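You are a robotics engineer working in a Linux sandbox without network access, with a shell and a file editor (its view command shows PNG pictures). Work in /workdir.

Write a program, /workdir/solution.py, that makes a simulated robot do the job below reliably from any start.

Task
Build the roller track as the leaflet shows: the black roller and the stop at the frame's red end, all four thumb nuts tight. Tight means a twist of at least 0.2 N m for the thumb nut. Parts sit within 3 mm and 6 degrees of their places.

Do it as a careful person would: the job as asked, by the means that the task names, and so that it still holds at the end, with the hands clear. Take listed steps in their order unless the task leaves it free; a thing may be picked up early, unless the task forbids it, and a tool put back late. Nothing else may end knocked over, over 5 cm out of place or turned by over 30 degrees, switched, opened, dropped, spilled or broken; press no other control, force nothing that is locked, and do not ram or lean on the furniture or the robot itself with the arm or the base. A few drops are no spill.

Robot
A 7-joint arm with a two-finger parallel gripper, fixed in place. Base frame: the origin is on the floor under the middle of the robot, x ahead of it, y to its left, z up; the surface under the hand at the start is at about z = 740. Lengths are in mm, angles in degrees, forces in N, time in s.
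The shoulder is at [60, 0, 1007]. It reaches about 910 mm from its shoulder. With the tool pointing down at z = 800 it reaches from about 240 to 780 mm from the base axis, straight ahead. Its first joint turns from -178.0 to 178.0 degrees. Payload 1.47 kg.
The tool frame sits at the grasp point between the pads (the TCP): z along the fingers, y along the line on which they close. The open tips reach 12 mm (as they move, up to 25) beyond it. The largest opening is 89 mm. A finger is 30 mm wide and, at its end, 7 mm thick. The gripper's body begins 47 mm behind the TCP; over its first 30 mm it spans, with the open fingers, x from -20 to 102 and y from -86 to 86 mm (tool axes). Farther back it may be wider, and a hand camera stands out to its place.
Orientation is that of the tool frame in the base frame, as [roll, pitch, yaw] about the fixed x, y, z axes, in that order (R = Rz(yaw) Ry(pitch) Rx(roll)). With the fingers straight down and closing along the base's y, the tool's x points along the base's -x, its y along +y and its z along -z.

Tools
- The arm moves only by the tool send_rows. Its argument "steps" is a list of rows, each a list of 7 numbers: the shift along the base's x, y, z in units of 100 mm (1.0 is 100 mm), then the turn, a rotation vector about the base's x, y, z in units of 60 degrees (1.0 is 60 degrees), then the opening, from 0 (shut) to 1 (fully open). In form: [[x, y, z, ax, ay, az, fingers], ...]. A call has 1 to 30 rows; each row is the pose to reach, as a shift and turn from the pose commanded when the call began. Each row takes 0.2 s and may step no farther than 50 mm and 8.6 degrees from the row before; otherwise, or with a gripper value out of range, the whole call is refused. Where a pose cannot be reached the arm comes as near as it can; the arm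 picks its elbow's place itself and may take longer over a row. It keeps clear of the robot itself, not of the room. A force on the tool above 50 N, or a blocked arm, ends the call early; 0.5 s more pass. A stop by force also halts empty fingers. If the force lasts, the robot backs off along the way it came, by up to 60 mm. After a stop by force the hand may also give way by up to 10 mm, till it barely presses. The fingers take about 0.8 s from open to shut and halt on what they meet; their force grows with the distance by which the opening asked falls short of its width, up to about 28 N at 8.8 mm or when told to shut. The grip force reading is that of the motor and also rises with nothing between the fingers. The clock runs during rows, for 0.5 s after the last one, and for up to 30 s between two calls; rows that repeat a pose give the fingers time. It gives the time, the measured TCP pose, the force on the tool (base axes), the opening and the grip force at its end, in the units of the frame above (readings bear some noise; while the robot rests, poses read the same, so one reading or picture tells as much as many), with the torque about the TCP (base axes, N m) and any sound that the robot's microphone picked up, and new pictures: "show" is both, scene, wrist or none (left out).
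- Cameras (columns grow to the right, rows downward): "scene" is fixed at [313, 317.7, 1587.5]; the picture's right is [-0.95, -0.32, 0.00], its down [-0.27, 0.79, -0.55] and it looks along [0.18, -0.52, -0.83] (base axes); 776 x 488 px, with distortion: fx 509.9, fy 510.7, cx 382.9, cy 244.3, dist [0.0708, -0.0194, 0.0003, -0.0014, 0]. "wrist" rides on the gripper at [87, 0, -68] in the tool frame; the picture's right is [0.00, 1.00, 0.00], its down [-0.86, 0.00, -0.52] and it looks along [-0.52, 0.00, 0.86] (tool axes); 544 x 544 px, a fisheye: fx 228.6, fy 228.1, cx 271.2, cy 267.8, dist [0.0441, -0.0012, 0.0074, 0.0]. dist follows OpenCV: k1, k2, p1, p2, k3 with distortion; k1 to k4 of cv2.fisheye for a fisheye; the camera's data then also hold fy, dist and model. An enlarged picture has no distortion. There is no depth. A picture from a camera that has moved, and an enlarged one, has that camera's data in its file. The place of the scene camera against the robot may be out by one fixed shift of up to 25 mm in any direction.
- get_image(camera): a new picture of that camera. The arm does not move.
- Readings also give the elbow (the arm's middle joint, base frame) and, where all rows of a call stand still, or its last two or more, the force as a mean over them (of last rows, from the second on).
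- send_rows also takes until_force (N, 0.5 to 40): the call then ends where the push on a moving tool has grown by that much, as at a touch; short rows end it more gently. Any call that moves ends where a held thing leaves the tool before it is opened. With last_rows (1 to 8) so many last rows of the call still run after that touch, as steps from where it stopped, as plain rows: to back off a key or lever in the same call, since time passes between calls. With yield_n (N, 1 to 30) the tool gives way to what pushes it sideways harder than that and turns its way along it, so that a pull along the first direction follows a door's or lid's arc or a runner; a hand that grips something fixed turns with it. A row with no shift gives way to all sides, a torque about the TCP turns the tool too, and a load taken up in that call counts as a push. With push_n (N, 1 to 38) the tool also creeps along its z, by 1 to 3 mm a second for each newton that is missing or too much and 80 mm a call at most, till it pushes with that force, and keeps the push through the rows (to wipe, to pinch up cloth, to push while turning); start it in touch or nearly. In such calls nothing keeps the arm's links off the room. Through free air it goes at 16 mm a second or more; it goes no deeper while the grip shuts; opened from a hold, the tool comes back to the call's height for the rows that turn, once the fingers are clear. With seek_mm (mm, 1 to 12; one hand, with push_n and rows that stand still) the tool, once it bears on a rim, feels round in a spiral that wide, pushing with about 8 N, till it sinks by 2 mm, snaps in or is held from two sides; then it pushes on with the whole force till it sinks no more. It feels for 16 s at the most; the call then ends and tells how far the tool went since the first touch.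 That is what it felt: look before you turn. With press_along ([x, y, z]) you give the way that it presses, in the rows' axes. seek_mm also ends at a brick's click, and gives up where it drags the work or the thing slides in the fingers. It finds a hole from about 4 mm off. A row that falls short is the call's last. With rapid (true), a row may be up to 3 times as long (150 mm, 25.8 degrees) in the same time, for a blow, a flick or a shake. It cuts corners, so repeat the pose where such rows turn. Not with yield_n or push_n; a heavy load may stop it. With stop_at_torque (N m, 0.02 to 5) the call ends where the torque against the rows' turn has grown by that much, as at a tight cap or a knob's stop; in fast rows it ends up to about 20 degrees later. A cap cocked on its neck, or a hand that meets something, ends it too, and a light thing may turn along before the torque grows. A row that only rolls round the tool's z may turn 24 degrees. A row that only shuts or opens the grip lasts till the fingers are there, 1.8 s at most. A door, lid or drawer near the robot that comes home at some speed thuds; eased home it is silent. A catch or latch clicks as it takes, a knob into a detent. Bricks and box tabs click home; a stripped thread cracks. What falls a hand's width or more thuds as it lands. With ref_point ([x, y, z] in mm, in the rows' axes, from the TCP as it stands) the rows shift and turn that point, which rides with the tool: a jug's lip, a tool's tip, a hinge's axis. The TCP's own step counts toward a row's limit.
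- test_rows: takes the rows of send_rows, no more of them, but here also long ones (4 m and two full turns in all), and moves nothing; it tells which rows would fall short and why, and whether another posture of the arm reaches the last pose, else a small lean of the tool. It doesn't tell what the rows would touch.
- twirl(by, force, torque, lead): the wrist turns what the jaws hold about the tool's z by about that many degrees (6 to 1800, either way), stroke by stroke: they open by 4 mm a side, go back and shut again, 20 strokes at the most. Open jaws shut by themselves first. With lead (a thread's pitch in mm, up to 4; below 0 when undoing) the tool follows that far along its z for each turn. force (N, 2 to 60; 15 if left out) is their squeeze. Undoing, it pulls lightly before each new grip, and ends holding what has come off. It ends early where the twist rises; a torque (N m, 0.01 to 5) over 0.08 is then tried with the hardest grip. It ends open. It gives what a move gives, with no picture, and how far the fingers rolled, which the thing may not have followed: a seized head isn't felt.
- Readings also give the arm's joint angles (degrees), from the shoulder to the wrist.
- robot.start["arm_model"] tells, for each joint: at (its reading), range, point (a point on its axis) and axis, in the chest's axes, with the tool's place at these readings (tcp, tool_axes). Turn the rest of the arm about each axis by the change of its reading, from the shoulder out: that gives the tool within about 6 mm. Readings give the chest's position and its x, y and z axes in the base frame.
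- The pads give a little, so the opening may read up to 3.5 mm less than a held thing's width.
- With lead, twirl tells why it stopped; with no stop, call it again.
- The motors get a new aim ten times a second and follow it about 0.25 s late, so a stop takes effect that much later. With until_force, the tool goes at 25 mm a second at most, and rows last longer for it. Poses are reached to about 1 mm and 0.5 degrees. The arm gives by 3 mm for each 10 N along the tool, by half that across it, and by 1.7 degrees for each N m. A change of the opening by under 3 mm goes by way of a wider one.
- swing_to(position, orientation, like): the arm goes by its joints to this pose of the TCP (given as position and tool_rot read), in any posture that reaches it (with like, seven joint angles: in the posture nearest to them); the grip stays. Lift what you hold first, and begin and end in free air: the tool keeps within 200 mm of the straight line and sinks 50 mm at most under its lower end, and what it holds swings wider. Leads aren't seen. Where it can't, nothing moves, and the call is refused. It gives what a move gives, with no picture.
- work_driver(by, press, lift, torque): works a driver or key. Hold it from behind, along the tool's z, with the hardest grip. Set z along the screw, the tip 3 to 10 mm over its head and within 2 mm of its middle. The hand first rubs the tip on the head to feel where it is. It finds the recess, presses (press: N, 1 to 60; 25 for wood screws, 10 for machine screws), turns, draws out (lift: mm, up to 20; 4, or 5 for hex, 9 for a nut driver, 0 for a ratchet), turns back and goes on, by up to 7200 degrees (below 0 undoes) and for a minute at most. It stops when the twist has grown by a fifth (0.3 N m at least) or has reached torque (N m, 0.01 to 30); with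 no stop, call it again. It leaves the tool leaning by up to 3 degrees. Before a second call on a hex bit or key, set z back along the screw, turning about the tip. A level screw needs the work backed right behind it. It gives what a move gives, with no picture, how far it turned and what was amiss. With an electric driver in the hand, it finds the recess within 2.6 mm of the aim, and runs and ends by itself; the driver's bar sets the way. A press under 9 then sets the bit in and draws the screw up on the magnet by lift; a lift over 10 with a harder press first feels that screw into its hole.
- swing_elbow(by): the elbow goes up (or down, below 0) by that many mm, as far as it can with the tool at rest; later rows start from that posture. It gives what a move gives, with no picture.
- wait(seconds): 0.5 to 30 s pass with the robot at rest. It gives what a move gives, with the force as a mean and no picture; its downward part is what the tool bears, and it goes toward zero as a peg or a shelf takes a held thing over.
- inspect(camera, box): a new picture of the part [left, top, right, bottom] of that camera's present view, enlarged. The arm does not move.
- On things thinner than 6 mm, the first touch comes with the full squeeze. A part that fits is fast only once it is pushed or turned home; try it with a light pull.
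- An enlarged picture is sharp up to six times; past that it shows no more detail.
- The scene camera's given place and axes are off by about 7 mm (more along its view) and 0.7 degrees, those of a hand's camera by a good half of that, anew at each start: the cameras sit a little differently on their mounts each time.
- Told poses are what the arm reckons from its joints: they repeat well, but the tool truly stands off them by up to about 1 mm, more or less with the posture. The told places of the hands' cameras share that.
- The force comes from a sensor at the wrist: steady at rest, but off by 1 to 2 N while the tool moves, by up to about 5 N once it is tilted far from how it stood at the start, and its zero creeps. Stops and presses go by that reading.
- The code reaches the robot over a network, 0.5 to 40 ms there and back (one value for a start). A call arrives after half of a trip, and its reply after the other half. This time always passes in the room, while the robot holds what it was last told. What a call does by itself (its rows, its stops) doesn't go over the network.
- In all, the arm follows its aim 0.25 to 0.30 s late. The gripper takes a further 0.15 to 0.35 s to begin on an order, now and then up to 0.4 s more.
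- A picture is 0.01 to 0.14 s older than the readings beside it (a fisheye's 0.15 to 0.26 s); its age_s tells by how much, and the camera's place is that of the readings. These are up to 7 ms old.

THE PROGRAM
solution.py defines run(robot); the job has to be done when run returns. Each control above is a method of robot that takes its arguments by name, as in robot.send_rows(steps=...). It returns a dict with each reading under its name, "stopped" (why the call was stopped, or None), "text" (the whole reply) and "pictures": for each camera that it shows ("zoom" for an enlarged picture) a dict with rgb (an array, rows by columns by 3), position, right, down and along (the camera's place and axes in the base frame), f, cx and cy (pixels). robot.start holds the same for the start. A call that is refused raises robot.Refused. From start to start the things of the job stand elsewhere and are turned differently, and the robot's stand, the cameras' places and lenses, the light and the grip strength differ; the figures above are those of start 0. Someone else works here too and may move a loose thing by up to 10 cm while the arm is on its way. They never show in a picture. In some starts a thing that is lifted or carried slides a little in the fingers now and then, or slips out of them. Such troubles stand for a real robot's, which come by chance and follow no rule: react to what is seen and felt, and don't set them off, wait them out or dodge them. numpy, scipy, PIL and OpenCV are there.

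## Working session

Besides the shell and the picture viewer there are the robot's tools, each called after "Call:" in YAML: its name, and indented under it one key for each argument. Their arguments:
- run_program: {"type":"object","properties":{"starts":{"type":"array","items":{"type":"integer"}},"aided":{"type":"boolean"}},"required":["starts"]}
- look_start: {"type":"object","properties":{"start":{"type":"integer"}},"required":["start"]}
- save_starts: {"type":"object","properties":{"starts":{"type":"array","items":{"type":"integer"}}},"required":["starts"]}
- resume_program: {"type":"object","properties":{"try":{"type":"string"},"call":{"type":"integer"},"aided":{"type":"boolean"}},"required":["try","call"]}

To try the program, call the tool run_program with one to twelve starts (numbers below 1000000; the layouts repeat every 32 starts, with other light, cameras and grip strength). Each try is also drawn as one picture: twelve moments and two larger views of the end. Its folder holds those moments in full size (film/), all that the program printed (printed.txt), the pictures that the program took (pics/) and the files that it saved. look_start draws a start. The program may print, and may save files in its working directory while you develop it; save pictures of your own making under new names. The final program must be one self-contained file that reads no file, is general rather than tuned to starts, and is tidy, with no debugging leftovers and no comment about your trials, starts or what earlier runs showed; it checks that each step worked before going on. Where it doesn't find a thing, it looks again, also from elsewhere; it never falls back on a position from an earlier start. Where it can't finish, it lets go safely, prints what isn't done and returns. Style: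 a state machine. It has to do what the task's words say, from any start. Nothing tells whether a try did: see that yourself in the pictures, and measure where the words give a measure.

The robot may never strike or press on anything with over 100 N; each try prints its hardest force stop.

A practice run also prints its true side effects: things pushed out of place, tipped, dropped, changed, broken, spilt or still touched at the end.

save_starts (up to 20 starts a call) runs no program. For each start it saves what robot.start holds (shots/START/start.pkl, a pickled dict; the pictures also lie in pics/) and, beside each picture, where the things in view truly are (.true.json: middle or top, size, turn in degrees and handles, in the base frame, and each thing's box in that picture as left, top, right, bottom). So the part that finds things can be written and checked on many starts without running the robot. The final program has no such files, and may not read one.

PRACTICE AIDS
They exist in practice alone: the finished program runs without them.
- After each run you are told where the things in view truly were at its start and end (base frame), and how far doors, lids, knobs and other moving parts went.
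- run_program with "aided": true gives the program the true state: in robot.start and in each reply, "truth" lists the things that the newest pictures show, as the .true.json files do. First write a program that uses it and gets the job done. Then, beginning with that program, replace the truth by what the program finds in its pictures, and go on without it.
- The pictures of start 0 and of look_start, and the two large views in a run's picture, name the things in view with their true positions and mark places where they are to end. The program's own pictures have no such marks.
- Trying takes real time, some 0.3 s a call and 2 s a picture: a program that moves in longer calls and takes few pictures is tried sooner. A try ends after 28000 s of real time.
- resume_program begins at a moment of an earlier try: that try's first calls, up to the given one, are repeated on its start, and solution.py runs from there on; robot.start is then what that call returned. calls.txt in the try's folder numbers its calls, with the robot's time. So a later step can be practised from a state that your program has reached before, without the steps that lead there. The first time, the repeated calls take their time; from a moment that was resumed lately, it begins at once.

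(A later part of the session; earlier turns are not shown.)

```bash
cd /workdir; cat src/g_machine.py
```

```text
# --------------------------------------------------------------------------------------
# The job, as a state machine. Each state is a method that returns the next state.
# --------------------------------------------------------------------------------------
FREE_Z = TABLE_Z + 140
TIGHT = 0.2
NUT_TRAVEL = 6.0
MOST_SETBACKS = 12


def overview(around, out):
    return tool_pose(SHOULDER * (1, 1, 0) + out * toward(around) + 1130 * UP, around, 25)


def close_view(point):
    """A pose from which the camera sees the table round a point, clear of the fingers."""
    around, out = azimuth(point), radius(point)
    position = SHOULDER * (1, 1, 0) + max(out - 50, 250) * toward(around) + (FREE_Z + 10) * UP
    return drawn_in(tool_pose(position, around, np.interp(out, (350, 650), (0, 25))))


class Builder:
    def __init__(self, robot):
        self.arm, self.scene = Arm(robot), Scene()
        self.steps, self.step = [], None
        self.setbacks = 0       # in this step
        self.misses = 0         # with this grip
        self.placed = False     # this step's part was let go on its seat
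        self.last_seen = None   # where a missing part may be
        self.grip, self.held, self.goal, self.strokes = None, None, None, None

    def run(self):
        state = self.find_frame
        while state:
            try:
                state = state() if self.setbacks <= MOST_SETBACKS else self.finish()
            except (Setback, self.arm.robot.Refused) as setback:
                print(f"Setback at {self.step.name if self.step else 'the start'}: {setback}.")
                self.setbacks += 1
                state = self.recover if self.setbacks <= MOST_SETBACKS + 2 else None

    # ---- Moves ----

    def move(self, poses, **options):
        if not self.arm.send(poses, **options):
            raise Setback(self.arm.reply["stopped"] or "the arm fell short")

    def glide(self, poses):
        """A move in free air that ends at rest."""
        self.move(poses, rest=2)
        self.arm.settle()

    def rise(self, height):
        self.glide(straight(self.arm.aim, drawn_in(shifted(self.arm.aim, height * UP)), 25))

    def travel(self, goal):
        """Rises clear of things, goes across and comes down to a pose."""
        arm, points = self.arm, hand_points(self.arm.width)
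        if self.held is not None:
            points = np.concatenate([points, apply(self.held, outline(self.step.kind.shape))])

        def raised(tool):
            if self.held is None:
                return drawn_in(shifted(tool, max(0, FREE_Z - tool[2, 3]) * UP))
            return drawn_in(shifted(tool, max(0, TABLE_Z + self.step.kind.carry_z - (tool @ self.held)[2, 3]) * UP))

        distance, angle = gap(arm.aim, goal)
        if distance < 15 and angle < 10:
            return self.glide(straight(arm.aim, goal))
        start, end = raised(arm.aim), raised(goal)
        self.glide(straight(arm.aim, start) + route(start, end, points, self.tall()) + straight(end, goal))

    def tall(self):
        return [thing for name, thing in self.scene.fixtures.items() if name == "leaflet"]

    def holding(self):
        return self.held is not None and abs(self.arm.width - self.step.kind.width) < 2.5

    # ---- States: finding things ----

    def find_frame(self):
        arm = self.arm
        arm.line(drawn_in(shifted(arm.aim, max(0, 1110 - arm.aim[2, 3]) * UP)))
        start = azimuth(place_of(arm.tool))
        for around in sorted((-60, -25, 10, 45, 80), key=lambda angle: abs(angle - start / 2)):
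            arm.swing(overview(around, 400))
            arm.send([arm.aim], rest=1)
            found = search(arm.look(), FRAME_MARKS, SHOULDER + 550 * toward(around), 450, ALL_YAWS)
            if found and found[0][1] > 0.7:
                self.scene.frame = found[0][0]
                return self.calibrate
        raise Setback("the frame was not found")

    def calibrate(self):
        """Looks at the frame from several sides, to learn where the camera truly sits on the hand."""
        arm, frame, views = self.arm, self.scene.frame, []
        if frame[:3, 1] @ (place_of(frame) - SHOULDER) < 0:
            frame = frame @ HALF_TURN
        for x, y, z, yaw, pitch in ((0, -40, 200, 90, 25), (-60, -40, 160, 170, 0), (-130, 0, 150, 90, 0),
                                    (130, 0, 150, 90, 0), (60, -40, 160, 10, 0)):
            self.travel(drawn_in(frame @ tool_pose((x, y, z), yaw, pitch)))
            views.append(arm.look())
        guesses = candidates(views[0], FRAME_MARKS, place_of(frame), 130, 1, EITHER_WAY)
        if not guesses:
            raise Setback("the frame is not to be seen")
        mount, found = calibrate(views, max(guesses, key=lambda where: sum(redness(view, where) for view in views)))
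        if found.share < 0.6:
            raise Setback("the views of the frame don't agree")
        arm.mount, self.scene.frame, self.setbacks = mount, found.where, 0
        self.steps = leaflet_steps(np.sign(found.where[:3, 1] @ (place_of(found.where) - SHOULDER)))
        return self.survey

    def survey(self):
        """Takes in the whole table from above."""
        scene, centre = self.scene, place_of(self.scene.frame)
        self.travel(overview(azimuth(centre), radius(centre) - 90))
        view = self.arm.look()
        scene.see_frame(view)
        scene.see_leaflet(view)
        for kind, span in ((STEEL_KIND, 360), (STOP_KIND, 640), (RAIL_KIND, 600), (NUT_KIND, 340)):
            scene.see_parts(view, kind, centre, span)
        return self.choose

    def choose(self):
        self.step = next((step for step in self.steps if not step.done), None)
        self.setbacks, self.placed, self.last_seen = 0, False, None
        return self.approach if self.step else self.finish

    def hunt(self):
        """Looks for missing parts where they were last seen, on the frame, and then all over the table."""
        scene, kind, centre = self.scene, self.step.kind, place_of(self.scene.frame)
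        wanted = sum(step.kind is kind and not step.done for step in self.steps)
        spots = [spot for spot in (self.last_seen, centre) if spot is not None]
        lookouts = [(close_view(spot), spot, 200) for spot in spots]
        for aside, out in product((0, 35, -35, 70, -70), (330, 560)):
            around = float(np.clip(azimuth(centre) + aside, -110, 110))
            lookouts.append((overview(around, out), SHOULDER + (out + 30) * toward(around), 300))
        for count, (lookout, spot, span) in enumerate(lookouts, 1):
            self.travel(lookout)
            view = self.arm.look()
            scene.see_frame(view, needed=False)
            scene.see_parts(view, kind, spot, span)
            if len(scene.parts(kind)) < wanted:
                scene.see_strays(view, kind, spot, span)
            if (count >= len(spots) or len(scene.parts(kind)) >= wanted) and self.plan_grip():
                return self.approach
        raise Setback("no such part was found within reach")

    # ---- States: bringing a part to its seat ----

    def plan_grip(self, aimed_at=None):
        """The best grip on a part for this step, or None. The one already gone for comes first, then fallen ones."""
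        scene, step = self.scene, self.step

        def rank(part):
            return aimed_at is None or apart(part.where, aimed_at) > 25, not part.stray, radius(place_of(part.where))

        for part in sorted(scene.parts(step.kind), key=rank):
            if part.kind is NUT_KIND and tilt_of(part.where) > 25:
                grip = righting_grip(part, scene.free_spots(part), scene.things(part))
            else:
                grip = best_grip(part, scene.frame @ step.seat, scene.things(part), scene.standing())
            if grip:
                return grip
        return None

    def approach(self):
        """Goes over the part and looks, until the hand stands where the picture says it should."""
        arm, scene, kind = self.arm, self.scene, self.step.kind
        arm.opening = kind.opening
        self.grip = self.plan_grip()
        for _ in range(5):
            if not self.grip:
                raise Setback("no part is in sight that the hand can take")
            over, spot = self.grip.over(), place_of(self.grip.part.where)
            self.travel(over)
            view, count = arm.look(), len(scene.parts(kind))
            scene.see_parts(view, kind, spot, 130)
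            if len(scene.parts(kind)) < count:
                scene.see_strays(view, kind, spot, 110)
            self.grip, self.last_seen = self.plan_grip(spot), spot
            if self.grip and max(gap(over, self.grip.over())) < 20:
                return self.take
        raise Setback("the part doesn't stay in one place")

    def take(self):
        arm, grip = self.arm, self.grip
        self.glide(straight(arm.aim, shifted(grip.pick, 36 * grip.up)))
        arm.line(grip.pick, 5, until_force=8)
        if gap(arm.tool, grip.pick)[0] > 4:
            raise Setback("the fingers met something on the way to the part")
        arm.grip(0)
        self.held, self.misses = grip.held, 0
        self.scene.taken(grip.part)
        if not self.holding():
            raise Setback("the fingers didn't close on the part")
        self.move(straight(arm.aim, shifted(grip.pick, 30 * grip.up), 10))
        return self.align if grip.rest is None else self.put_down

    def see_held(self, view):
        """Measures how the part sits in the fingers."""
        kind = self.step.kind
        found = fit_held(view, kind.shape, self.arm.tool @ self.held, kind.play)
        if not self.holding() or found.share < (0.5 if kind is NUT_KIND else 0.68):
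            raise Setback("the part is not to be seen in the fingers")
        self.held = inverse(self.arm.tool) @ found.where
        return kind.shape, found.where

    def align(self):
        """Carries the part to its seat, and measures it and the frame in one picture."""
        def aim_at(frame):
            seat = frame @ self.step.seat
            self.goal = seat @ flat_pose(0, 0, 0, self.grip.turn) @ inverse(self.held)
            if not reachable(self.goal, -3) or seatable(kind, self.goal, self.scene.standing()) < -2:
                raise Setback("the hand can't bring the part to its seat as it holds it")
            return drawn_in(shifted(self.goal, seat[:3, :3] @ kind.lookout))

        kind = self.step.kind
        hover = aim_at(self.scene.frame)
        for _ in range(4):
            self.travel(hover)
            view = self.arm.look()
            hover = aim_at(self.scene.see_frame(view, [self.see_held(view)]))
            distance, angle = gap(self.arm.aim, hover)
            if distance < 4 and angle < 2.5:
                return self.insert
        raise Setback("the part doesn't come to rest over its seat")

    def lower(self):
        """Presses the part down, giving way sideways to slopes; tells how far over its seat it bears."""
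        force, beyond = (6, 5) if self.step.kind is NUT_KIND else (12, 3)
        arm = self.arm
        arm.press(pose((*arm.aim[:2, 3], self.goal[2, 3] - beyond), self.goal[:3, :3]), force)
        if not self.holding():
            raise Setback("the part left the fingers")
        return arm.tool[2, 3] - self.goal[2, 3]

    def insert(self):
        arm, kind, goal = self.arm, self.step.kind, self.goal
        above = drawn_in(shifted(goal, kind.lookout[2] * UP))
        self.glide(straight(arm.aim, above) + straight(above, shifted(goal, (kind.entry + 4) * UP)))
        height = self.lower()
        if kind is NUT_KIND or (kind is RAIL_KIND and height > 2.8):
            return self.feel
        if height > 2.8:
            raise Setback("the part doesn't go onto its seat")
        return self.release

    def feel(self):
        """Feels for the studs. A rail that one stud has taken is swayed about it until the other does too."""
        arm, kind = self.arm, self.step.kind
        if kind is NUT_KIND:
            if not arm.seek() or apart(arm.tool, place_of(self.goal)) > 5:
                raise Setback("the nut doesn't go onto its stud")
            return self.release
        if arm.tool[2, 3] - self.goal[2, 3] > 11.5:
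            arm.seek()
        height, middle = self.lower(), place_of(arm.aim)
        for aside in (1.5, -1.5, 3, -3):
            if height > 2.8:
                arm.line(pose(middle + aside * arm.aim[:3, 1] - UP, self.goal[:3, :3]), 1.0, until_force=8)
                height = self.lower()
        if height > 4.5:
            raise Setback("the rail doesn't go over its studs")
        return self.release

    def release(self):
        self.arm.grip(self.step.kind.loosened)
        self.held, self.placed = None, True
        return self.check

    def check(self):
        """Steps back and aside, and sees whether the part sits where the leaflet has it."""
        arm, scene, step = self.arm, self.scene, self.step
        above = drawn_in(shifted(self.goal, 60 * UP))
        inward = above[:3, 1] * np.copysign(1, above[:3, 1] @ (place_of(scene.frame) - place_of(above)))
        for aside in (0, 40) if step.kind is NUT_KIND else (55, -55):
            lookout = drawn_in(shifted(above, aside * inward))
            self.glide(straight(arm.aim, above, 25) + straight(above, lookout))
            if scene.see_seated(arm.look(), step.kind, step.seat) is not None:
                return self.screw_on if step.kind is NUT_KIND else self.tick_off
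        self.placed, self.last_seen = False, place_of(scene.frame @ step.seat)
        raise Setback("the part doesn't sit in its place")

    def tick_off(self):
        step = self.step
        seat = shifted(step.seat, -NUT_TRAVEL * UP) if step.kind is NUT_KIND else step.seat
        self.scene.track = self.scene.track.joined(step.kind.shape, seat, step.kind is RAIL_KIND)
        step.done = True
        return self.choose

    # ---- States: the thumb nuts ----

    def stroke(self, first, last, lift=0.0, side=0.0, step=20.0):
        """Poses that turn the hand about the stud from one yaw to another."""
        yaws = np.linspace(first, last, int(abs(first - last) / step) + 2)[1:]
        return [shifted(self.strokes.pose(yaw), lift * UP + side * toward(yaw + 90)) for yaw in yaws]

    def wind_back(self, to):
        """Lets go of the nut and turns the open hand back."""
        now = self.strokes.yaw(self.arm.aim)
        self.arm.grip(NUT_KIND.loosened)
        self.move(self.stroke(now, to, 2) + self.stroke(to, to, 0.8), rest=1, rapid=True)

    def twist(self):
        """The torque about the stud's axis that the hand feels."""
        arm = self.arm
        return arm.torque[2] + np.cross(place_of(arm.tool) - self.strokes.centre, arm.force)[2] / 1000

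    def screw_on(self):
        """Runs the nut down stroke by stroke until it bears on the rail."""
        arm = self.arm
        strokes = self.strokes = plan_strokes(place_of(self.scene.frame @ self.step.seat), self.tall())
        if not strokes:
            raise Setback("the nut is out of reach")
        self.travel(drawn_in(shifted(strokes.pose(strokes.first), 30 * UP)))
        self.move(straight(arm.aim, shifted(strokes.pose(strokes.first), 0.8 * UP), 5), until_force=8)
        turned = 0
        while turned < 3600:
            idle = arm.force
            arm.grip(0)
            if abs(arm.width - NUT_KIND.width) > 2.5:
                raise Setback("the nut is not on its stud")
            strokes.centre = strokes.centre + 0.07 * (arm.force - idle) * (1, 1, 0)
            free = arm.send(self.stroke(strokes.first, strokes.last), rapid=True, stop_at_torque=0.12)
            turned += max(strokes.first - strokes.yaw(arm.tool), 60)
            self.wind_back(strokes.first)
            if not free and turned > 1800:
                return self.tighten
        raise Setback("the nut doesn't come to bear")

    def tighten(self):
        """Turns on in short steps, leaning on one pad for more friction, until the pads slip on the nut."""
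        arm, strokes, best = self.arm, self.strokes, 0.0
        for _ in range(4):
            idle = self.twist()
            arm.grip(0)
            for goal in self.stroke(strokes.first, strokes.first - 60, 0, 1.5, 8):
                arm.send([goal])
                best = max(best, self.twist() - idle)
            self.wind_back(strokes.first)
            if best > 1.4 * TIGHT:
                break
        if best < 1.1 * TIGHT:
            raise Setback(f"the nut took only {best:.2f} N m")
        self.rise(30)
        return self.tick_off

    # ---- States: when something went wrong, and the end ----

    def recover(self):
        """Draws back, and goes on from what the hand holds and what stands on the seat."""
        arm = self.arm
        if self.holding():
            self.misses += 1
            arm.line(drawn_in(shifted(arm.aim, 20 * UP)), 10)
            return self.align if self.misses < 3 and self.grip.rest is None else self.put_down
        if self.held is not None or self.last_seen is None:
            self.held, self.last_seen = None, place_of(arm.tool)
        arm.grip(self.step.kind.loosened if self.step else FULL_OPENING)
        arm.line(drawn_in(shifted(arm.aim, min(50, max(0, 1000 - arm.aim[2, 3])) * UP)), 20)
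        if not self.step:
            return self.find_frame
        return self.check if self.placed else self.hunt

    def put_down(self):
        """Stands a fallen nut up, or takes a part that is badly held back to where it lay."""
        arm, grip = self.arm, self.grip
        slide = place_of(grip.pick @ grip.held) - place_of(grip.pick @ self.held)
        goal = shifted(grip.pick, slide) if grip.rest is None else grip.rest
        self.travel(drawn_in(shifted(goal, 34 * grip.up)))
        self.glide(straight(arm.aim, shifted(goal, 14 * grip.up)))
        arm.press(shifted(goal, -4 * grip.up), 4)
        self.last_seen = place_of(arm.tool @ self.held)
        arm.grip(self.step.kind.opening)
        self.held, self.setbacks = None, self.setbacks + 1
        self.glide(straight(arm.aim, drawn_in(shifted(arm.aim, 45 * grip.up)), 15))
        return self.hunt

    def finish(self):
        """Sets down what the hand may still hold, draws it clear and tells what is left undone."""
        arm = self.arm
        if self.holding():
            arm.press(shifted(arm.aim, (TABLE_Z - arm.aim[2, 3]) * UP), 5)
        if self.step:
            arm.grip(self.step.kind.opening)
        self.held = None
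        arm.line(drawn_in(shifted(arm.aim, max(0, 950 - arm.aim[2, 3]) * UP)), 25)
        for name in [step.name for step in self.steps if not step.done] if self.steps else ["the whole track"]:
            print(f"Not done: {name}.")
        return None


def run(robot):
    Builder(robot).run()
```

```bash
cd /workdir; cat src/a_geometry.py src/b_shapes.py
```

```text
from dataclasses import dataclass, replace
from functools import reduce
from itertools import product

import cv2
import numpy as np
from scipy.spatial.transform import Rotation

# --------------------------------------------------------------------------------------
# Geometry. A pose is a 4 x 4 matrix in the base frame; lengths in mm, angles in degrees.
# --------------------------------------------------------------------------------------
TABLE_Z = 740.0
SHOULDER = np.array([60.0, 0.0, 1007.0])
UP = np.array([0.0, 0.0, 1.0])
WRIST_LENGTH, WRIST_OFFSET = 246.8, 76.0
FULL_STRETCH, WRIST_RANGE = 645.0, 165.0


def vec(*values):
    return np.array(values, float)


def norm(v):
    return float(np.linalg.norm(v))


def unit(v):
    return v / (np.linalg.norm(v, axis=-1, keepdims=True) + 1e-12)


def wrap(angle):
    return (angle + 180.0) % 360.0 - 180.0


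def heading(v):
    return float(np.degrees(np.arctan2(v[1], v[0])))


def toward(angle):
    return vec(np.cos(np.radians(angle)), np.sin(np.radians(angle)), 0)


def azimuth(point):
    return heading(point - SHOULDER)


def radius(point):
    return norm((point - SHOULDER)[:2])


def turn(rotvec):
    return cv2.Rodrigues(np.radians(np.asarray(rotvec, float)))[0]


def rotvec_of(rot):
    return np.degrees(Rotation.from_matrix(rot).as_rotvec())


def pose(position=(0, 0, 0), rot=None):
    out = np.eye(4)
    out[:3, 3] = position
    if rot is not None:
        out[:3, :3] = rot
    return out


def flat_pose(x, y, z, yaw):
    return pose((x, y, z), turn((0, 0, yaw)))


def screw(six):
    return pose(six[:3], turn(six[3:]))


def inverse(p):
    return pose(-p[:3, :3].T @ p[:3, 3], p[:3, :3].T)


def apply(p, points):
    return np.asarray(points, float) @ p[:3, :3].T + p[:3, 3]


def shifted(p, shift):
    return pose(p[:3, 3] + shift, p[:3, :3])


def place_of(p):
    return p[:3, 3].copy()


def yaw_of(p):
    return heading(p[:3, 0])


def tilt_of(p):
    return float(np.degrees(np.arccos(np.clip(p[2, 2], -1, 1))))


def levelled(p, z=TABLE_Z):
    return flat_pose(*p[:2, 3], z, yaw_of(p))


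def gap(a, b):
    """Distance and angle between two poses."""
    return norm(a[:3, 3] - b[:3, 3]), norm(rotvec_of(a[:3, :3] @ b[:3, :3].T))


def tool_pose(position, yaw, pitch=0.0, roll=0.0):
    """Fingers down, the tool's x along yaw; pitch leans the fingertips toward that x, roll across it."""
    lean = turn((roll, 0, 0)) @ turn((0, -pitch, 0))
    return pose(position, turn((0, 0, yaw)) @ lean @ np.diag([1.0, -1.0, -1.0]))


def tool_angles(tool):
    """The inverse of tool_pose: yaw, pitch and roll."""
    yaw = heading(tool[:3, 1]) + 90
    lean = turn((0, 0, -yaw)) @ tool[:3, :3]
    return wrap(yaw), np.degrees(np.arcsin(lean[0, 2])), -np.degrees(np.arcsin(lean[2, 1]))


def stretch(tool):
    """How far from the shoulder the arm has to reach for a tool pose."""
    wrist = place_of(tool) - WRIST_LENGTH * tool[:3, 2] - SHOULDER
    along = wrist @ tool[:3, 2]
    return float(np.hypot(along, np.sqrt(max(wrist @ wrist - along ** 2, 0)) - WRIST_OFFSET))


def wrist_turn(tool):
    """The last joint's angle, near enough: zero with the camera pointing away from the robot."""
    return wrap(azimuth(place_of(tool) - WRIST_LENGTH * tool[:3, 2]) - tool_angles(tool)[0])


def reachable(tool, margin=0.0):
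    return stretch(tool) <= FULL_STRETCH - margin and abs(wrist_turn(tool)) <= WRIST_RANGE - margin


def drawn_in(tool):
    """The nearest pose toward the robot that the arm reaches."""
    while stretch(tool) > FULL_STRETCH - 1:
        tool = shifted(tool, -2 * toward(azimuth(place_of(tool))))
    return tool


def straight(start, end, step=45.0, angle=7.5):
    """Poses along the straight line from one pose to another."""
    shift, rotvec = place_of(end) - place_of(start), rotvec_of(end[:3, :3] @ start[:3, :3].T)
    count = int(max(1, np.ceil(norm(shift) / step), np.ceil(norm(rotvec) / angle)))
    return [pose(place_of(start) + shift * k / count, turn(rotvec * k / count) @ start[:3, :3])
            for k in range(1, count + 1)]


def curved(start, end):
    """Poses along a curve round the robot that keeps within the arm's reach and the wrist's range."""
    def polar(tool):
        point, (yaw, pitch, roll) = place_of(tool), tool_angles(tool)
        return vec(azimuth(point), radius(point), point[2], wrap(yaw - azimuth(point)), pitch, roll)

    def between(share):
        around, out, z, yaw, pitch, roll = first + share * (last - first)
        return drawn_in(tool_pose(SHOULDER * (1, 1, 0) + out * toward(around) + z * UP, around + yaw, pitch, roll))

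    first, last = polar(start), polar(end)
    for count in range(1, 200):
        poses = [start] + [between(k / count) for k in range(1, count)] + [end]
        if all(gap(a, b)[0] < 47 and gap(a, b)[1] < 7.8 for a, b in zip(poses, poses[1:])):
            break
    return poses[1:]


# --------------------------------------------------------------------------------------
# Shapes of the things, as boxes and cylinders with a colour each.
# --------------------------------------------------------------------------------------
NOTHING, HAND, BLUE, RED, YELLOW, WOOD, PALE, STEEL, GREY, BLACK, BRASS, PAPER, HOLE = range(13)
AXES = [np.roll(np.eye(3), -along, 0) for along in range(3)]


class Shape:
    """Casts rays at a thing and lists points on its edges, a step apart where a step is given."""

    def __init__(self):
        self.boxes, self.cylinders = [], []

    def box(self, low, high, colour, step=None, fillet=0.0):
        self.boxes.append((np.minimum(low, high) * 1.0, np.maximum(low, high) * 1.0, colour, step, fillet))
        return self

    def cylinder(self, first, second, size, colour, step=None):
        """From one end's middle to the other's, along an axis."""
        along = int(np.argmax(np.abs(np.subtract(second, first))))
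        ends = np.minimum(first, second) * 1.0, np.maximum(first, second) * 1.0
        self.cylinders.append((*ends, along, size / 2, colour, step))
        return self

    def hole(self, x, y, z, size):
        return self.cylinder((x, y, z - 0.1), (x, y, z + 0.05), size, HOLE, 0.8)

    def joined(self, other, where, edges=False):
        """A copy with another shape added, which stands square to this one."""
        both = Shape()
        both.boxes, both.cylinders = list(self.boxes), list(self.cylinders)
        for low, high, colour, step, fillet in other.boxes:
            both.box(*apply(where, (low, high)), colour, edges and step, fillet)
        for low, high, _, size, colour, step in other.cylinders:
            both.cylinder(*apply(where, (low, high)), 2 * size, colour, edges and step)
        return both

    def cast(self, eye, rays):
        """Depth and colour of the first surface along each unit ray."""
        depth, colour = np.full(len(rays), np.inf), np.full(len(rays), NOTHING)
        rays = np.where(np.abs(rays) < 1e-9, 1e-9, rays)

        def enter(near, far, own):
            hit = (near < far) & (near > 0) & (near < depth)
            depth[hit], colour[hit] = near[hit], own

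        for low, high, own, _, _ in self.boxes:
            first, second = (low - eye) / rays, (high - eye) / rays
            enter(np.minimum(first, second).max(1), np.maximum(first, second).min(1), own)
        for low, high, along, size, own, _ in self.cylinders:
            start, flat = np.delete(eye - low, along), np.delete(rays, along, 1)
            a, b = (flat ** 2).sum(1), flat @ start
            root = np.sqrt(np.maximum(b * b - a * (start @ start - size ** 2), 0))
            first, second = (low - eye)[along] / rays[:, along], (high - eye)[along] / rays[:, along]
            enter(np.maximum((-b - root) / a, np.minimum(first, second)),
                  np.minimum((-b + root) / a, np.maximum(first, second)), own)
        return depth, colour

    def distance(self, points):
        """How far each point is from the surface, negative inside."""
        outside = [np.maximum(low - points, points - high) for low, high, *_ in self.boxes]
        for low, high, along, size, _, _ in self.cylinders:
            aside = np.linalg.norm(np.delete(points - low, along, 1), axis=1) - size
            outside.append(np.column_stack([aside, np.maximum(low - points, points - high)[:, along]]))
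        return np.min([np.linalg.norm(np.maximum(d, 0), axis=1) + np.minimum(d.max(1), 0) for d in outside], 0)

    def edges(self, eye):
        """Columns of point, tangent, direction of the rounded corner, fillet and colour."""
        rows = []
        for low, high, colour, step, fillet in self.boxes:
            for along, a, b in product(range(3 if step else 0), (1, -1), (1, -1)):
                axis, first, second = AXES[along]
                corner, half = a * first + b * second, (high - low)[along] / 2 - 1 - fillet
                if half > 0 and (corner[2] >= 0 or high[2] - low[2] > 1):
                    steps = np.linspace(-half, half, int(2 * half / step) + 3)[1:-1, None]
                    rows.append(((low + high + corner * (high - low)) / 2 + steps * axis, axis, corner, fillet, colour))
        for low, high, along, size, colour, step in self.cylinders:
            if not step:
                continue
            axis, first, second = AXES[along]
            angles = np.linspace(0, 2 * np.pi, max(12, int(2 * np.pi * size / step)), endpoint=False)[:, None]
            spokes = np.cos(angles) * first + np.sin(angles) * second
            ends = [high] if colour == HOLE else [low, high]
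            rows += [(end + size * spokes, np.cross(axis, spokes), 0, 0, colour) for end in ends]
            offset = (eye - low) * (1 - axis)
            share = size / max(norm(offset), size + 0.01)
            for side in (1, -1):
                spoke = share * unit(offset) + side * np.sqrt(1 - share ** 2) * np.cross(axis, unit(offset))
                line = np.linspace(low, high, int(norm(high - low) / step / 2) + 3)[1:-1]
                rows.append((line + size * spoke, axis, 0, 0, colour))
        return [np.concatenate([np.broadcast_to(row[k], row[0].shape if k < 3 else len(row[0])) for row in rows])
                for k in range(5)]


def grid(xs, ys, zs):
    return np.array(list(product(np.atleast_1d(xs), np.atleast_1d(ys), np.atleast_1d(zs))), float)


def finger_reach(width):
    """How far the fingertips stand beyond the TCP at an opening."""
    return float(np.interp(width, (0, 18, 31, 45, 60, 75, 89), (24.6, 25.1, 24.8, 23.5, 21.2, 17.5, 12.2)))


def hand_shape(width):
    """A generous outline of the fingers and the gripper's body, in the tool frame, to mask them in pictures."""
    shape, tip = Shape(), finger_reach(width)
    for side in (1, -1):
        inner = side * (width / 2 - 0.5)
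        shape.box((-16.5, inner, tip - 48), (16.5, inner + side * 9, tip + 1.5), HAND)
        shape.box((-12, inner, tip - 60), (12, inner + side * 17, tip - 8), HAND)
        shape.box((-16, inner - side * 0.5, -70), (16, inner + side * 24, tip - 38), HAND)
        shape.box((-16, side * min(width / 2 - 1, 15), -70), (16, inner + side * 45, tip - 48), HAND)
    for y in range(-80, 80, 20):
        shape.box((-20, y, -120), (24, y + 20, -45), HAND)
    return shape


def hand_points(width):
    """Points on the fingers, the gripper's body, the camera and the wrist, in the tool frame."""
    tip, sides = finger_reach(width), vec(1, -1)[:, None]

    def pair(xs, offsets, zs):
        return grid(xs, (sides * (width / 2 + vec(*offsets))).ravel(), zs)

    return np.concatenate([
        pair((-15, -5, 5, 15), (0, 7), tip - vec(0, 7, 14, 28)), pair((-9, 9), (13,), tip - vec(15, 28)),
        pair((-15, 15), (0, 20), -20), pair((-15, 15), (44,), -47), grid((-20, 10, 40), (-50, 0, 50), (-47, -100)),
        grid((70, 102), (-22, 0, 22), (-47, -70, -95)), grid((-50, 0, 50), (-50, 0, 50), (-150, -200, -250))])


# The frame: origin on the table under its middle, x toward the red end.
FRAME_TOP = 50.0
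SLOT_X = 44.0 * (np.arange(8) - 3.5)
STUDS = grid((-110, 110), (-96, 96), FRAME_TOP)
STUD = Shape().cylinder((0, 0, 0), (0, 0, 15.5), 6, GREY, 0.8)


def frame_shape():
    shape = Shape()
    for side in (1, -1):
        shape.box((-172, 81 * side, 10), (172, 111 * side, FRAME_TOP), BLUE, 4, 0.8)
        shape.box((172, 71 * side, 10), (178, 111 * side, FRAME_TOP), RED, 3, 1.5)
        shape.box((-172, 71 * side, 10), (172, 81 * side, FRAME_TOP), STEEL)
        shape.box((119 * side, -71, 0), (143 * side, 71, 18), BLUE)
    for stud in STUDS:
        shape = shape.joined(STUD, pose(stud), True)
    return shape


def roller_shape(colour):
    """Origin in the middle of the axle, x along it."""
    shape = Shape().cylinder((-65, 0, 0), (65, 0, 0), 28, colour, 2.5)
    for side in (1, -1):
        shape.cylinder((65 * side, 0, 0), (68 * side, 0, 0), 24, BLACK, 1.5)
        shape.cylinder((68 * side, 0, 0), (79.5 * side, 0, 0), 6, STEEL)
    return shape


def stand_shape(slots, half_width, height):
    """A wooden stand: a board with a slotted wall at both ends of x, whose top looks paler than the rest."""
    shape = Shape().box((-87, -half_width, 0), (87, half_width, 4), WOOD)
    ends = np.r_[-half_width, np.add.outer(slots, (-4.4, 4.4)).ravel(), half_width].reshape(-1, 2)
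    for side in (1, -1):
        shape.box((71 * side, -half_width, 0), (87 * side, half_width, height - 10), WOOD)
        for first, last in ends:
            shape.box((71 * side, first, height - 10), (87 * side, last, height - 0.1), WOOD)
            shape.box((71 * side, first, height - 0.1), (87 * side, last, height), PALE, 5)
    return shape


FRAME = frame_shape()
STEEL_ROLLER, BLACK_ROLLER = roller_shape(STEEL), roller_shape(BLACK)
RACK_Y = 53.0 * np.arange(-3, 4)
RACK, HOLDER = stand_shape(RACK_Y, 172, 30), stand_shape([0], 18, 27)
RACK_PLACES = [pose((0, y, 23)) for y in RACK_Y]
STOP = (Shape().box((-69, -3, 0), (69, 3, 40), RED, 4, 0.5).box((-79.5, -3, 8), (79.5, 3, 22), RED, 1.5, 0.5)
        .box((-66, -6, 38), (66, 6, 54), RED, 2, 3))
STOP_IN_HOLDER = HOLDER.joined(STOP, pose(7 * UP), True)
FULL_RACK = reduce(lambda shape, place: shape.joined(STEEL_ROLLER, place), RACK_PLACES, RACK)
RAIL = (Shape().box((-172, 0, 0), (172, 36.4, 4), YELLOW, 6).box((-172, -2.1, 0), (172, 2.1, 20), YELLOW, 6)
        .hole(-110, 21, 4, 7.2).hole(110, 21, 4, 7.2))
NUT = (Shape().cylinder((0, 0, 0), (0, 0, 18), 12, BRASS, 1.5).cylinder((0, 0, 18), (0, 0, 30), 26.4, BLACK, 1.5)
       .hole(0, 0, 30, 6))


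# Marks for a coarse search: a colour, points on a thing that show it and points round it that don't.
def bar_marks(colour, length, ys, zs, aside, beyond):
    along = np.linspace(-length, length, 11)
    return colour, grid(along, ys, zs), np.concatenate([grid(along[::2], aside, zs), grid((-beyond, beyond), ys, zs)])


def ring(size, z):
    return np.array([size * toward(angle) + z * UP for angle in range(0, 360, 30)])


FRAME_MARKS = bar_marks(BLUE, 165, (-104, -88, 88, 104), 50, (-135, -40, 40, 135), 190)
RAIL_MARKS = bar_marks(YELLOW, 166, (-13, 0, 13), 6, (-30, 30), 182)
STOP_MARKS = bar_marks(RED, 62, (-3, 3), 55, (-22, 22), 88)
RACK_MARKS = (WOOD, grid((-79, 79), np.r_[-168, 53 * np.arange(-2.5, 3), 168], 30),
              np.concatenate([grid((-104, 104), (-150, -50, 50, 150), 30), grid((-79, -79, 79, 79), (-186, 186), 30)]))
NUT_MARKS = BLACK, np.concatenate([ring(4, 22), ring(8, 22)]), ring(24, 22)
STEEL_MARKS, BLACK_MARKS = (bar_marks(colour, 56, (-6, 0, 6), 14, (-23, 23), 84) for colour in (STEEL, BLACK))
LEAFLET_MARKS = (PAPER, np.concatenate([grid(np.linspace(-200, 200, 11), z / 2, z) for z in (10, 50)]),
                 np.concatenate([grid(np.linspace(-200, 200, 9), -6, 0), grid((-222, 222), (0, 5, 10), 10),
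                                 grid((-222, 222), (20, 25), 50)]))
LEAFLET = Shape().box((-213, 0, 0), (213, 40, 300), PAPER)
LEAFLET_LEAN = screw((0, 0, 0, -26.6, 0, 0))
```

```bash
cd /workdir; cat src/d_parts.py src/e_arm.py
```

```text
# --------------------------------------------------------------------------------------
# The parts: how each is found and held, and where it belongs.
# --------------------------------------------------------------------------------------
@dataclass(eq=False)
class Kind:
    name: str
    shape: Shape
    marks: tuple
    attitudes: list     # how it can lie on a flat surface, against its marks; the usual ways first
    width: float        # what the fingers close on
    opening: float      # the fingers' gap on the way to the part
    loosened: float     # their gap when they let go of it
    grip_z: float       # height on the part at which the pads bear
    tip_z: float        # height on the part down to which the fingertips go
    offset: float       # how far from its middle it may be held
    play: tuple         # how far it may slide along its x and z and pivot between the pads
    carry_z: float      # height of its origin over the table on the way
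    lookout: tuple      # where it waits against its seat while the camera measures both
    entry: float        # how far over its seat it may first touch the frame
    span: float         # between the two places at which it bears on the frame

    def coincide(self, a, b):
        """Whether two poses are too near each other for two parts of this kind."""
        return self.shape.distance(apply(inverse(a) @ b, [self.grip_z * UP]))[0] < 11.5


HALF_TURN = flat_pose(0, 0, 0, 180)
STEEL_KIND = Kind("steel roller", STEEL_ROLLER, STEEL_MARKS, [pose(14 * UP)],
                  width=27.5, opening=40, loosened=33, grip_z=0, tip_z=-12, offset=30, play=(21, 14, 28),
                  carry_z=97, lookout=(0, 0, 26), entry=12, span=152)
BLACK_KIND = replace(STEEL_KIND, name="black roller", shape=BLACK_ROLLER, marks=BLACK_MARKS)
STOP_KIND = Kind("stop", STOP, STOP_MARKS, [np.eye(4)],
                 width=12, opening=30, loosened=22, grip_z=46, tip_z=31, offset=45, play=(21, 21, 21),
                 carry_z=85, lookout=(0, 0, 26), entry=12, span=152)
RAIL_KIND = Kind("rail", RAIL, RAIL_MARKS, [pose((0, -17, 0)), HALF_TURN @ pose((0, -17, 0))],
                 width=4, opening=16, loosened=14, grip_z=14, tip_z=7, offset=45, play=(21, 14, 14),
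                 carry_z=105, lookout=(0, -55, 55), entry=16, span=220)
NUT_KIND = Kind("thumb nut", NUT, NUT_MARKS,
                [np.eye(4), screw((0, 0, 30, 180, 0, 0))]
                + [flat_pose(0, 0, 0, yaw) @ screw((-24, 0, 13.2, 0, 90, 0)) for yaw in range(0, 360, 45)],
                width=26.5, opening=42, loosened=36, grip_z=24, tip_z=14, offset=0, play=(1, 14, 0.5),
                carry_z=105, lookout=(0, 0, 24), entry=6, span=0)
ROLLER_KINDS = STEEL_KIND, BLACK_KIND


@dataclass(eq=False)
class Part:
    kind: Kind
    where: np.ndarray
    slot: int = None        # its place in the rack
    stray: bool = False     # it fell or was put down somewhere


@dataclass(eq=False)
class Step:
    name: str
    kind: Kind
    seat: np.ndarray    # the part's pose on the frame
    done: bool = False


def leaflet_steps(far):
    """The leaflet's steps in their order; far is the sign of the frame's y on the side away from the robot."""
    steps = [Step(f"{kind.name} in slot {k + 1}", kind, flat_pose(SLOT_X[k], 0, 30 if k == 7 else 41, 90))
             for k, kind in enumerate([STEEL_KIND] * 6 + [BLACK_KIND, STOP_KIND])]
    sides = ("far", far), ("near", -far)
    steps += [Step(f"{name} rail", RAIL_KIND, flat_pose(0, 75 * side, FRAME_TOP, 90 - 90 * side)) for name, side in sides]
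    return steps + [Step(f"thumb nut on the {name} rail at the {end} end", NUT_KIND, pose((x, 96 * side, 60)))
                    for name, side in sides for end, x in (("red", 110), ("plain", -110))]


# --------------------------------------------------------------------------------------
# Planning: grips that the arm reaches, ways that keep clear of things.
# --------------------------------------------------------------------------------------
def clearance(points, things):
    """The least distance of points from the table and from things, given as pairs of shape and pose."""
    points = points.reshape(-1, 3)
    return min([points[:, 2].min() - TABLE_Z] + [shape.distance(apply(inverse(where), points)).min() for shape, where in things])


def swept(poses, points):
    return np.array([apply(p, points) for p in poses])


def outline(shape):
    """Points spread over a shape, for keeping it clear of others."""
    spans = [(low, high) for low, high, *_ in shape.boxes]
    spans += [(low - size * (1 - AXES[along][0]), high + size * (1 - AXES[along][0])) for low, high, along, size, *_ in shape.cylinders]
    return np.concatenate([grid(*(np.linspace(a, b, int((b - a) / 30) + 2) for a, b in zip(*span))) for span in spans])


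def hold_pose(kind, yaw, pitch, offset=0.0, shallower=0.0):
    """The tool in a part's frame: the pads' lowest corner at tip_z, their middle at the offset at height grip_z."""
    tip_z = kind.tip_z + shallower
    lean, height = np.radians(max(abs(pitch), 0.01)), kind.grip_z - tip_z
    middle = min(height / np.sin(lean), 30) / np.cos(lean) / 2 - height * np.tan(lean)
    side = 1 if pitch >= 0 else -1
    corner = vec(offset, 0, tip_z) - side * middle * toward(yaw)
    return tool_pose(corner, yaw, pitch) @ pose((15 * side, 0, -finger_reach(kind.width)))


@dataclass
class Grip:
    cost: float
    part: Part
    pick: np.ndarray    # the tool's pose at which the fingers close
    up: np.ndarray      # the way along which it comes and goes
    held: np.ndarray    # the part in the tool frame
    turn: float = 0.0   # the part's turn about the vertical against its seat
    rest: np.ndarray = None     # the tool's pose at which to put it down again, where it can't go to its seat yet

    def over(self):
        return drawn_in(shifted(self.pick, 60 * self.up))


def reach_cost(tool, up):
    """What speaks against a pose and the way to it, or infinity where the arm can't get there."""
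    poses = tool, shifted(tool, 30 * up)
    spare = FULL_STRETCH - max(stretch(p) for p in poses)
    wrist = WRIST_RANGE - abs(wrist_turn(tool))
    cramped = 250 - radius(place_of(tool) - WRIST_LENGTH * tool[:3, 2])
    if spare < 3 or wrist < 3 or cramped > 70:
        return np.inf
    return max(18 - spare, 0) + 0.2 * max(40 - wrist, 0) + 0.2 * max(cramped, 0)


def takeable(part, pick, up, things):
    way = [shifted(pick, k * up) for k in (0, 6, 12, 24, 48)]
    return clearance(swept(way, hand_points(part.kind.opening)), [(part.kind.shape, part.where), *things]) > 0.5


def seatable(kind, tool, things):
    return clearance(apply(tool, hand_points(kind.loosened)), things)


def holds(part):
    """Ways to hold a part, each with what speaks against it."""
    kind = part.kind
    if kind is NUT_KIND:
        return [(pitch, hold_pose(kind, 0, pitch)) for pitch in range(0, 41, 5)]
    offsets = kind.offset * np.linspace(-1, 1, 7)
    shallow = (0, 8) if part.stray and kind in ROLLER_KINDS else (0,)
    return [(max(pitch, -2 * pitch) + 0.4 * abs(offset) + 4 * less, hold_pose(kind, yaw, pitch, offset, less))
            for yaw, pitch, offset, less in product((0, 180), range(-40, 41, 5), offsets, shallow)]


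def best_grip(part, seat, things, seat_things):
    """The best grip with which a part can be taken from where it lies and set on its seat, or None."""
    kind, settings, best = part.kind, [], None
    seat_turns = {NUT_KIND: np.arange(0, 360, 15), RAIL_KIND: (0,)}.get(kind, (0, 180))
    for (cost, hold), angle in product(holds(part), seat_turns):
        tool = seat @ flat_pose(0, 0, 0, angle) @ hold
        settings.append((cost + 0.02 * abs(wrist_turn(tool)) + reach_cost(tool, UP), hold, angle, tool))
    for cost, hold, angle, tool in sorted(settings, key=lambda setting: setting[0]):
        budget = (best.cost if best else np.inf) - cost
        if not budget > 0:
            break
        if seatable(kind, tool, seat_things) > 0.5:
            options = takings(part, hold, budget, wrist_turn(tool))
            best = next((Grip(cost + extra, part, pick, up, inverse(hold), angle)
                         for extra, pick, up in options if takeable(part, pick, up, things)), best)
    return best


def righting_grip(nut, spots, things):
    """A grip across the head of a fallen nut, with which the hand can tip it up and stand it on a free spot.

    A nut that stands on its head is laid on its side first."""
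    head, axis = apply(nut.where, NUT_KIND.grip_z * UP), nut.where[:3, 2]
    swing, headings, height = tilt_of(nut.where), [heading(axis)], NUT_KIND.grip_z
    if swing > 110:
        swing, headings, height = swing - 90, range(0, 360, 30) if swing > 165 else headings, NUT_KIND.width / 2
    picks = []
    for yaw, way, pitch, x, z in product(headings, (1, -1), range(-30, 71, 5), (0, -6, 6), (16, 21)):
        pad, later = pose((-x, 0, -z)), pitch + way * swing
        pick = tool_pose(head, yaw + 90 - 90 * way, pitch) @ pad
        if -31 < later < 71:
            cost = 0.3 * (abs(pitch - 15) + abs(later - 15)) + abs(x) + z + reach_cost(pick, UP)
            picks.append((cost, pick, pad, later))
    for cost, pick, pad, later in sorted(picks, key=lambda option: option[0]):
        if cost < np.inf and takeable(nut, pick, UP, things):
            rests = [tool_pose((*spot[:2], TABLE_Z + height), yaw, later) @ pad for spot in spots for yaw in range(0, 360, 15)]
            costs = [reach_cost(rest, UP) + 0.02 * sum(gap(rest, pick)) for rest in rests]
            for k in np.argsort(costs):
                stood = Part(NUT_KIND, rests[k] @ inverse(pick) @ nut.where)
                if costs[k] < np.inf and takeable(stood, rests[k], UP, things):
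                    return Grip(cost + costs[k], nut, pick, UP, inverse(pick) @ nut.where, rest=rests[k])
    return None


def takings(part, hold, budget, wrist):
    """Tool poses that take a part with a hold, rolled about its length where need be; the cheapest first."""
    kind, options = part.kind, []
    pivot = pose((0, 0, kind.grip_z))
    if kind is NUT_KIND:
        turns = [(0, azimuth(place_of(part.where)) - yaw_of(part.where) + yaw) for yaw in range(-150, 151, 15)]
    else:
        turns = [(roll, 0) for roll in range(-40, 41, 4) if 2 * abs(roll) < budget and (kind is not RAIL_KIND or abs(roll) < 30)]
    for roll, yaw in turns:
        leaning = part.where @ pivot @ screw((0, 0, 0, roll, 0, yaw)) @ inverse(pivot)
        pick = leaning @ hold
        if kind is RAIL_KIND:
            pick = shifted(pick, max(0, TABLE_Z + 6 - apply(pick, hand_points(kind.opening))[:, 2].min()) * UP)
        cost = 2 * abs(roll) + 0.01 * abs(wrist_turn(pick) - wrist) + reach_cost(pick, leaning[:3, 2])
        if cost < budget:
            options.append((cost, pick, leaning[:3, 2]))
    return sorted(options, key=lambda option: option[0])


def route(start, end, points, things):
    """A way between two poses in free air, drawn toward the robot as far as things in between call for."""
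    def pulled(tool, out):
        return shifted(tool, min(0, out - radius(place_of(tool))) * toward(azimuth(place_of(tool))))

    ways, widest = [], max(radius(place_of(start)), radius(place_of(end)))
    for out in [widest, *np.arange(widest - 40, 290, -40)]:
        stops = [start, pulled(start, out), pulled(end, out), end]
        way = [p for a, b in zip(stops, stops[1:]) if max(gap(a, b)) > 0.01 for p in curved(a, b)] or [end]
        ways.append((clearance(swept(way, points), things), way))
        if ways[-1][0] > 12:
            break
    return max(ways, key=lambda pair: pair[0])[1]


@dataclass
class Strokes:
    """How the hand turns a nut: about a centre, at a pitch, clockwise from the first yaw to the last."""
    centre: np.ndarray
    pitch: float
    first: float = 0.0
    last: float = 0.0

    def pose(self, yaw):
        """The fingertips stay just over the rail's lip, the pads on the nut's head."""
        return pose((*self.centre[:2], TABLE_Z + 57)) @ hold_pose(NUT_KIND, yaw, self.pitch, 0, 2.5)

    def yaw(self, tool):
        middle = (self.first + self.last) / 2
        return middle + wrap(tool_angles(tool)[0] - middle)


def plan_strokes(stud, things):
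    """The longest and most upright strokes that the arm can make about a stud, or None."""
    options, outward = [], azimuth(stud)
    for pitch in (0, 10, 15, 20, 25, 30, 35, 40):
        run = []
        for yaw in outward + np.arange(150, -151, -5):
            tool = Strokes(stud, pitch).pose(yaw)
            fine = reachable(shifted(tool, 5 * UP), 3) and clearance(apply(tool, hand_points(36)), things) > 8
            run = run[-48:] + [yaw] if fine else []
            if len(run) > 8:
                cost = 1500 / len(run) + 1.5 * pitch + 0.02 * abs(run[0] + run[-1] - 2 * outward)
                options.append((cost, pitch, run[0], run[-1]))
    return Strokes(stud, *min(options)[1:]) if options else None


# --------------------------------------------------------------------------------------
# The arm and its camera.
# --------------------------------------------------------------------------------------
FULL_OPENING = 89.0


class Setback(Exception):
    """A step went otherwise than planned."""


class Arm:
    def __init__(self, robot):
        self.robot = robot
        self.read(robot.start)
        self.aim, self.opening = self.tool, self.width
        self.mount, self.table = np.zeros(6), vec(105, 145, 115)

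    def read(self, reply):
        self.reply = reply
        self.tool = pose(reply["position"], Rotation.from_euler("xyz", reply["tool_rot"], degrees=True).as_matrix())
        self.width = reply["width"]
        self.force, self.torque = vec(*reply.get("mean force", reply["contact_force"])), vec(*reply["torque"])

    def send(self, poses, rest=0, **options):
        """Runs through the poses and rests for some rows; False where the robot ended the move early."""
        poses = list(poses) + [poses[-1]] * rest
        while poses:
            rows, last = [], np.zeros(3)
            for goal in poses[:30]:
                rotvec = rotvec_of(goal[:3, :3] @ self.aim[:3, :3].T)
                last = min(rotvec, rotvec - 360 * unit(rotvec), key=lambda v: norm(v - last))
                rows.append([*(goal[:3, 3] - self.aim[:3, 3]) / 100, *last / 60, self.opening / FULL_OPENING])
            self.read(self.robot.send_rows(steps=np.array(rows).tolist(), **options))
            self.aim, poses = goal, poses[30:]
            distance, angle = gap(self.tool, self.aim)
            if self.reply["stopped"] or distance > 6 or angle > 3:
                self.aim = self.tool
                return False
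        return True

    def settle(self):
        """In free air the hand stands where it is commanded, but for some friction; giving way shifts the command."""
        distance, angle = gap(self.tool, self.aim)
        self.aim = self.tool if distance > 1.5 or angle > 0.8 else straight(self.aim, self.tool, distance / 1.9 + 1e-6)[0]

    def line(self, goal, step=45.0, **options):
        return self.send(straight(self.aim, goal, step), **options)

    def press(self, goal, force):
        """Goes slowly down to a pose, giving way sideways, until the push grows to a force."""
        self.line(goal, 2.0, yield_n=2, until_force=force)
        self.aim = self.tool if self.reply["stopped"] else pose((*self.tool[:2, 3], goal[2, 3]), self.tool[:3, :3])

    def seek(self):
        """Feels round in a small spiral under a light push; True once a hole has taken what is held."""
        self.send([self.aim], rest=1, push_n=8, seek_mm=5, press_along=[0, 0, -1])
        self.aim = self.tool
        return "it sank" in (self.reply["stopped"] or "")

    def grip(self, opening):
        self.opening = float(np.clip(opening, 0, FULL_OPENING))
        return self.send([self.aim])

    def swing(self, goal):
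        """Goes by the joints to a high pose, with the elbow up and the wrist untwisted."""
        orientation = Rotation.from_matrix(goal[:3, :3]).as_euler("xyz", degrees=True)
        like = [azimuth(place_of(goal)), 0, 0, 100, 0, 100, 0]
        self.read(self.robot.swing_to(position=place_of(goal).tolist(), orientation=orientation.tolist(), like=like))
        self.aim = self.tool if self.reply["stopped"] else goal

    def look(self):
        picture = self.robot.get_image(camera="wrist")["pictures"]["wrist"]
        table = table_colour(picture["rgb"])
        self.table = self.table if table is None else table
        return View(picture, self.table, self.mount, self.tool, self.width)
```

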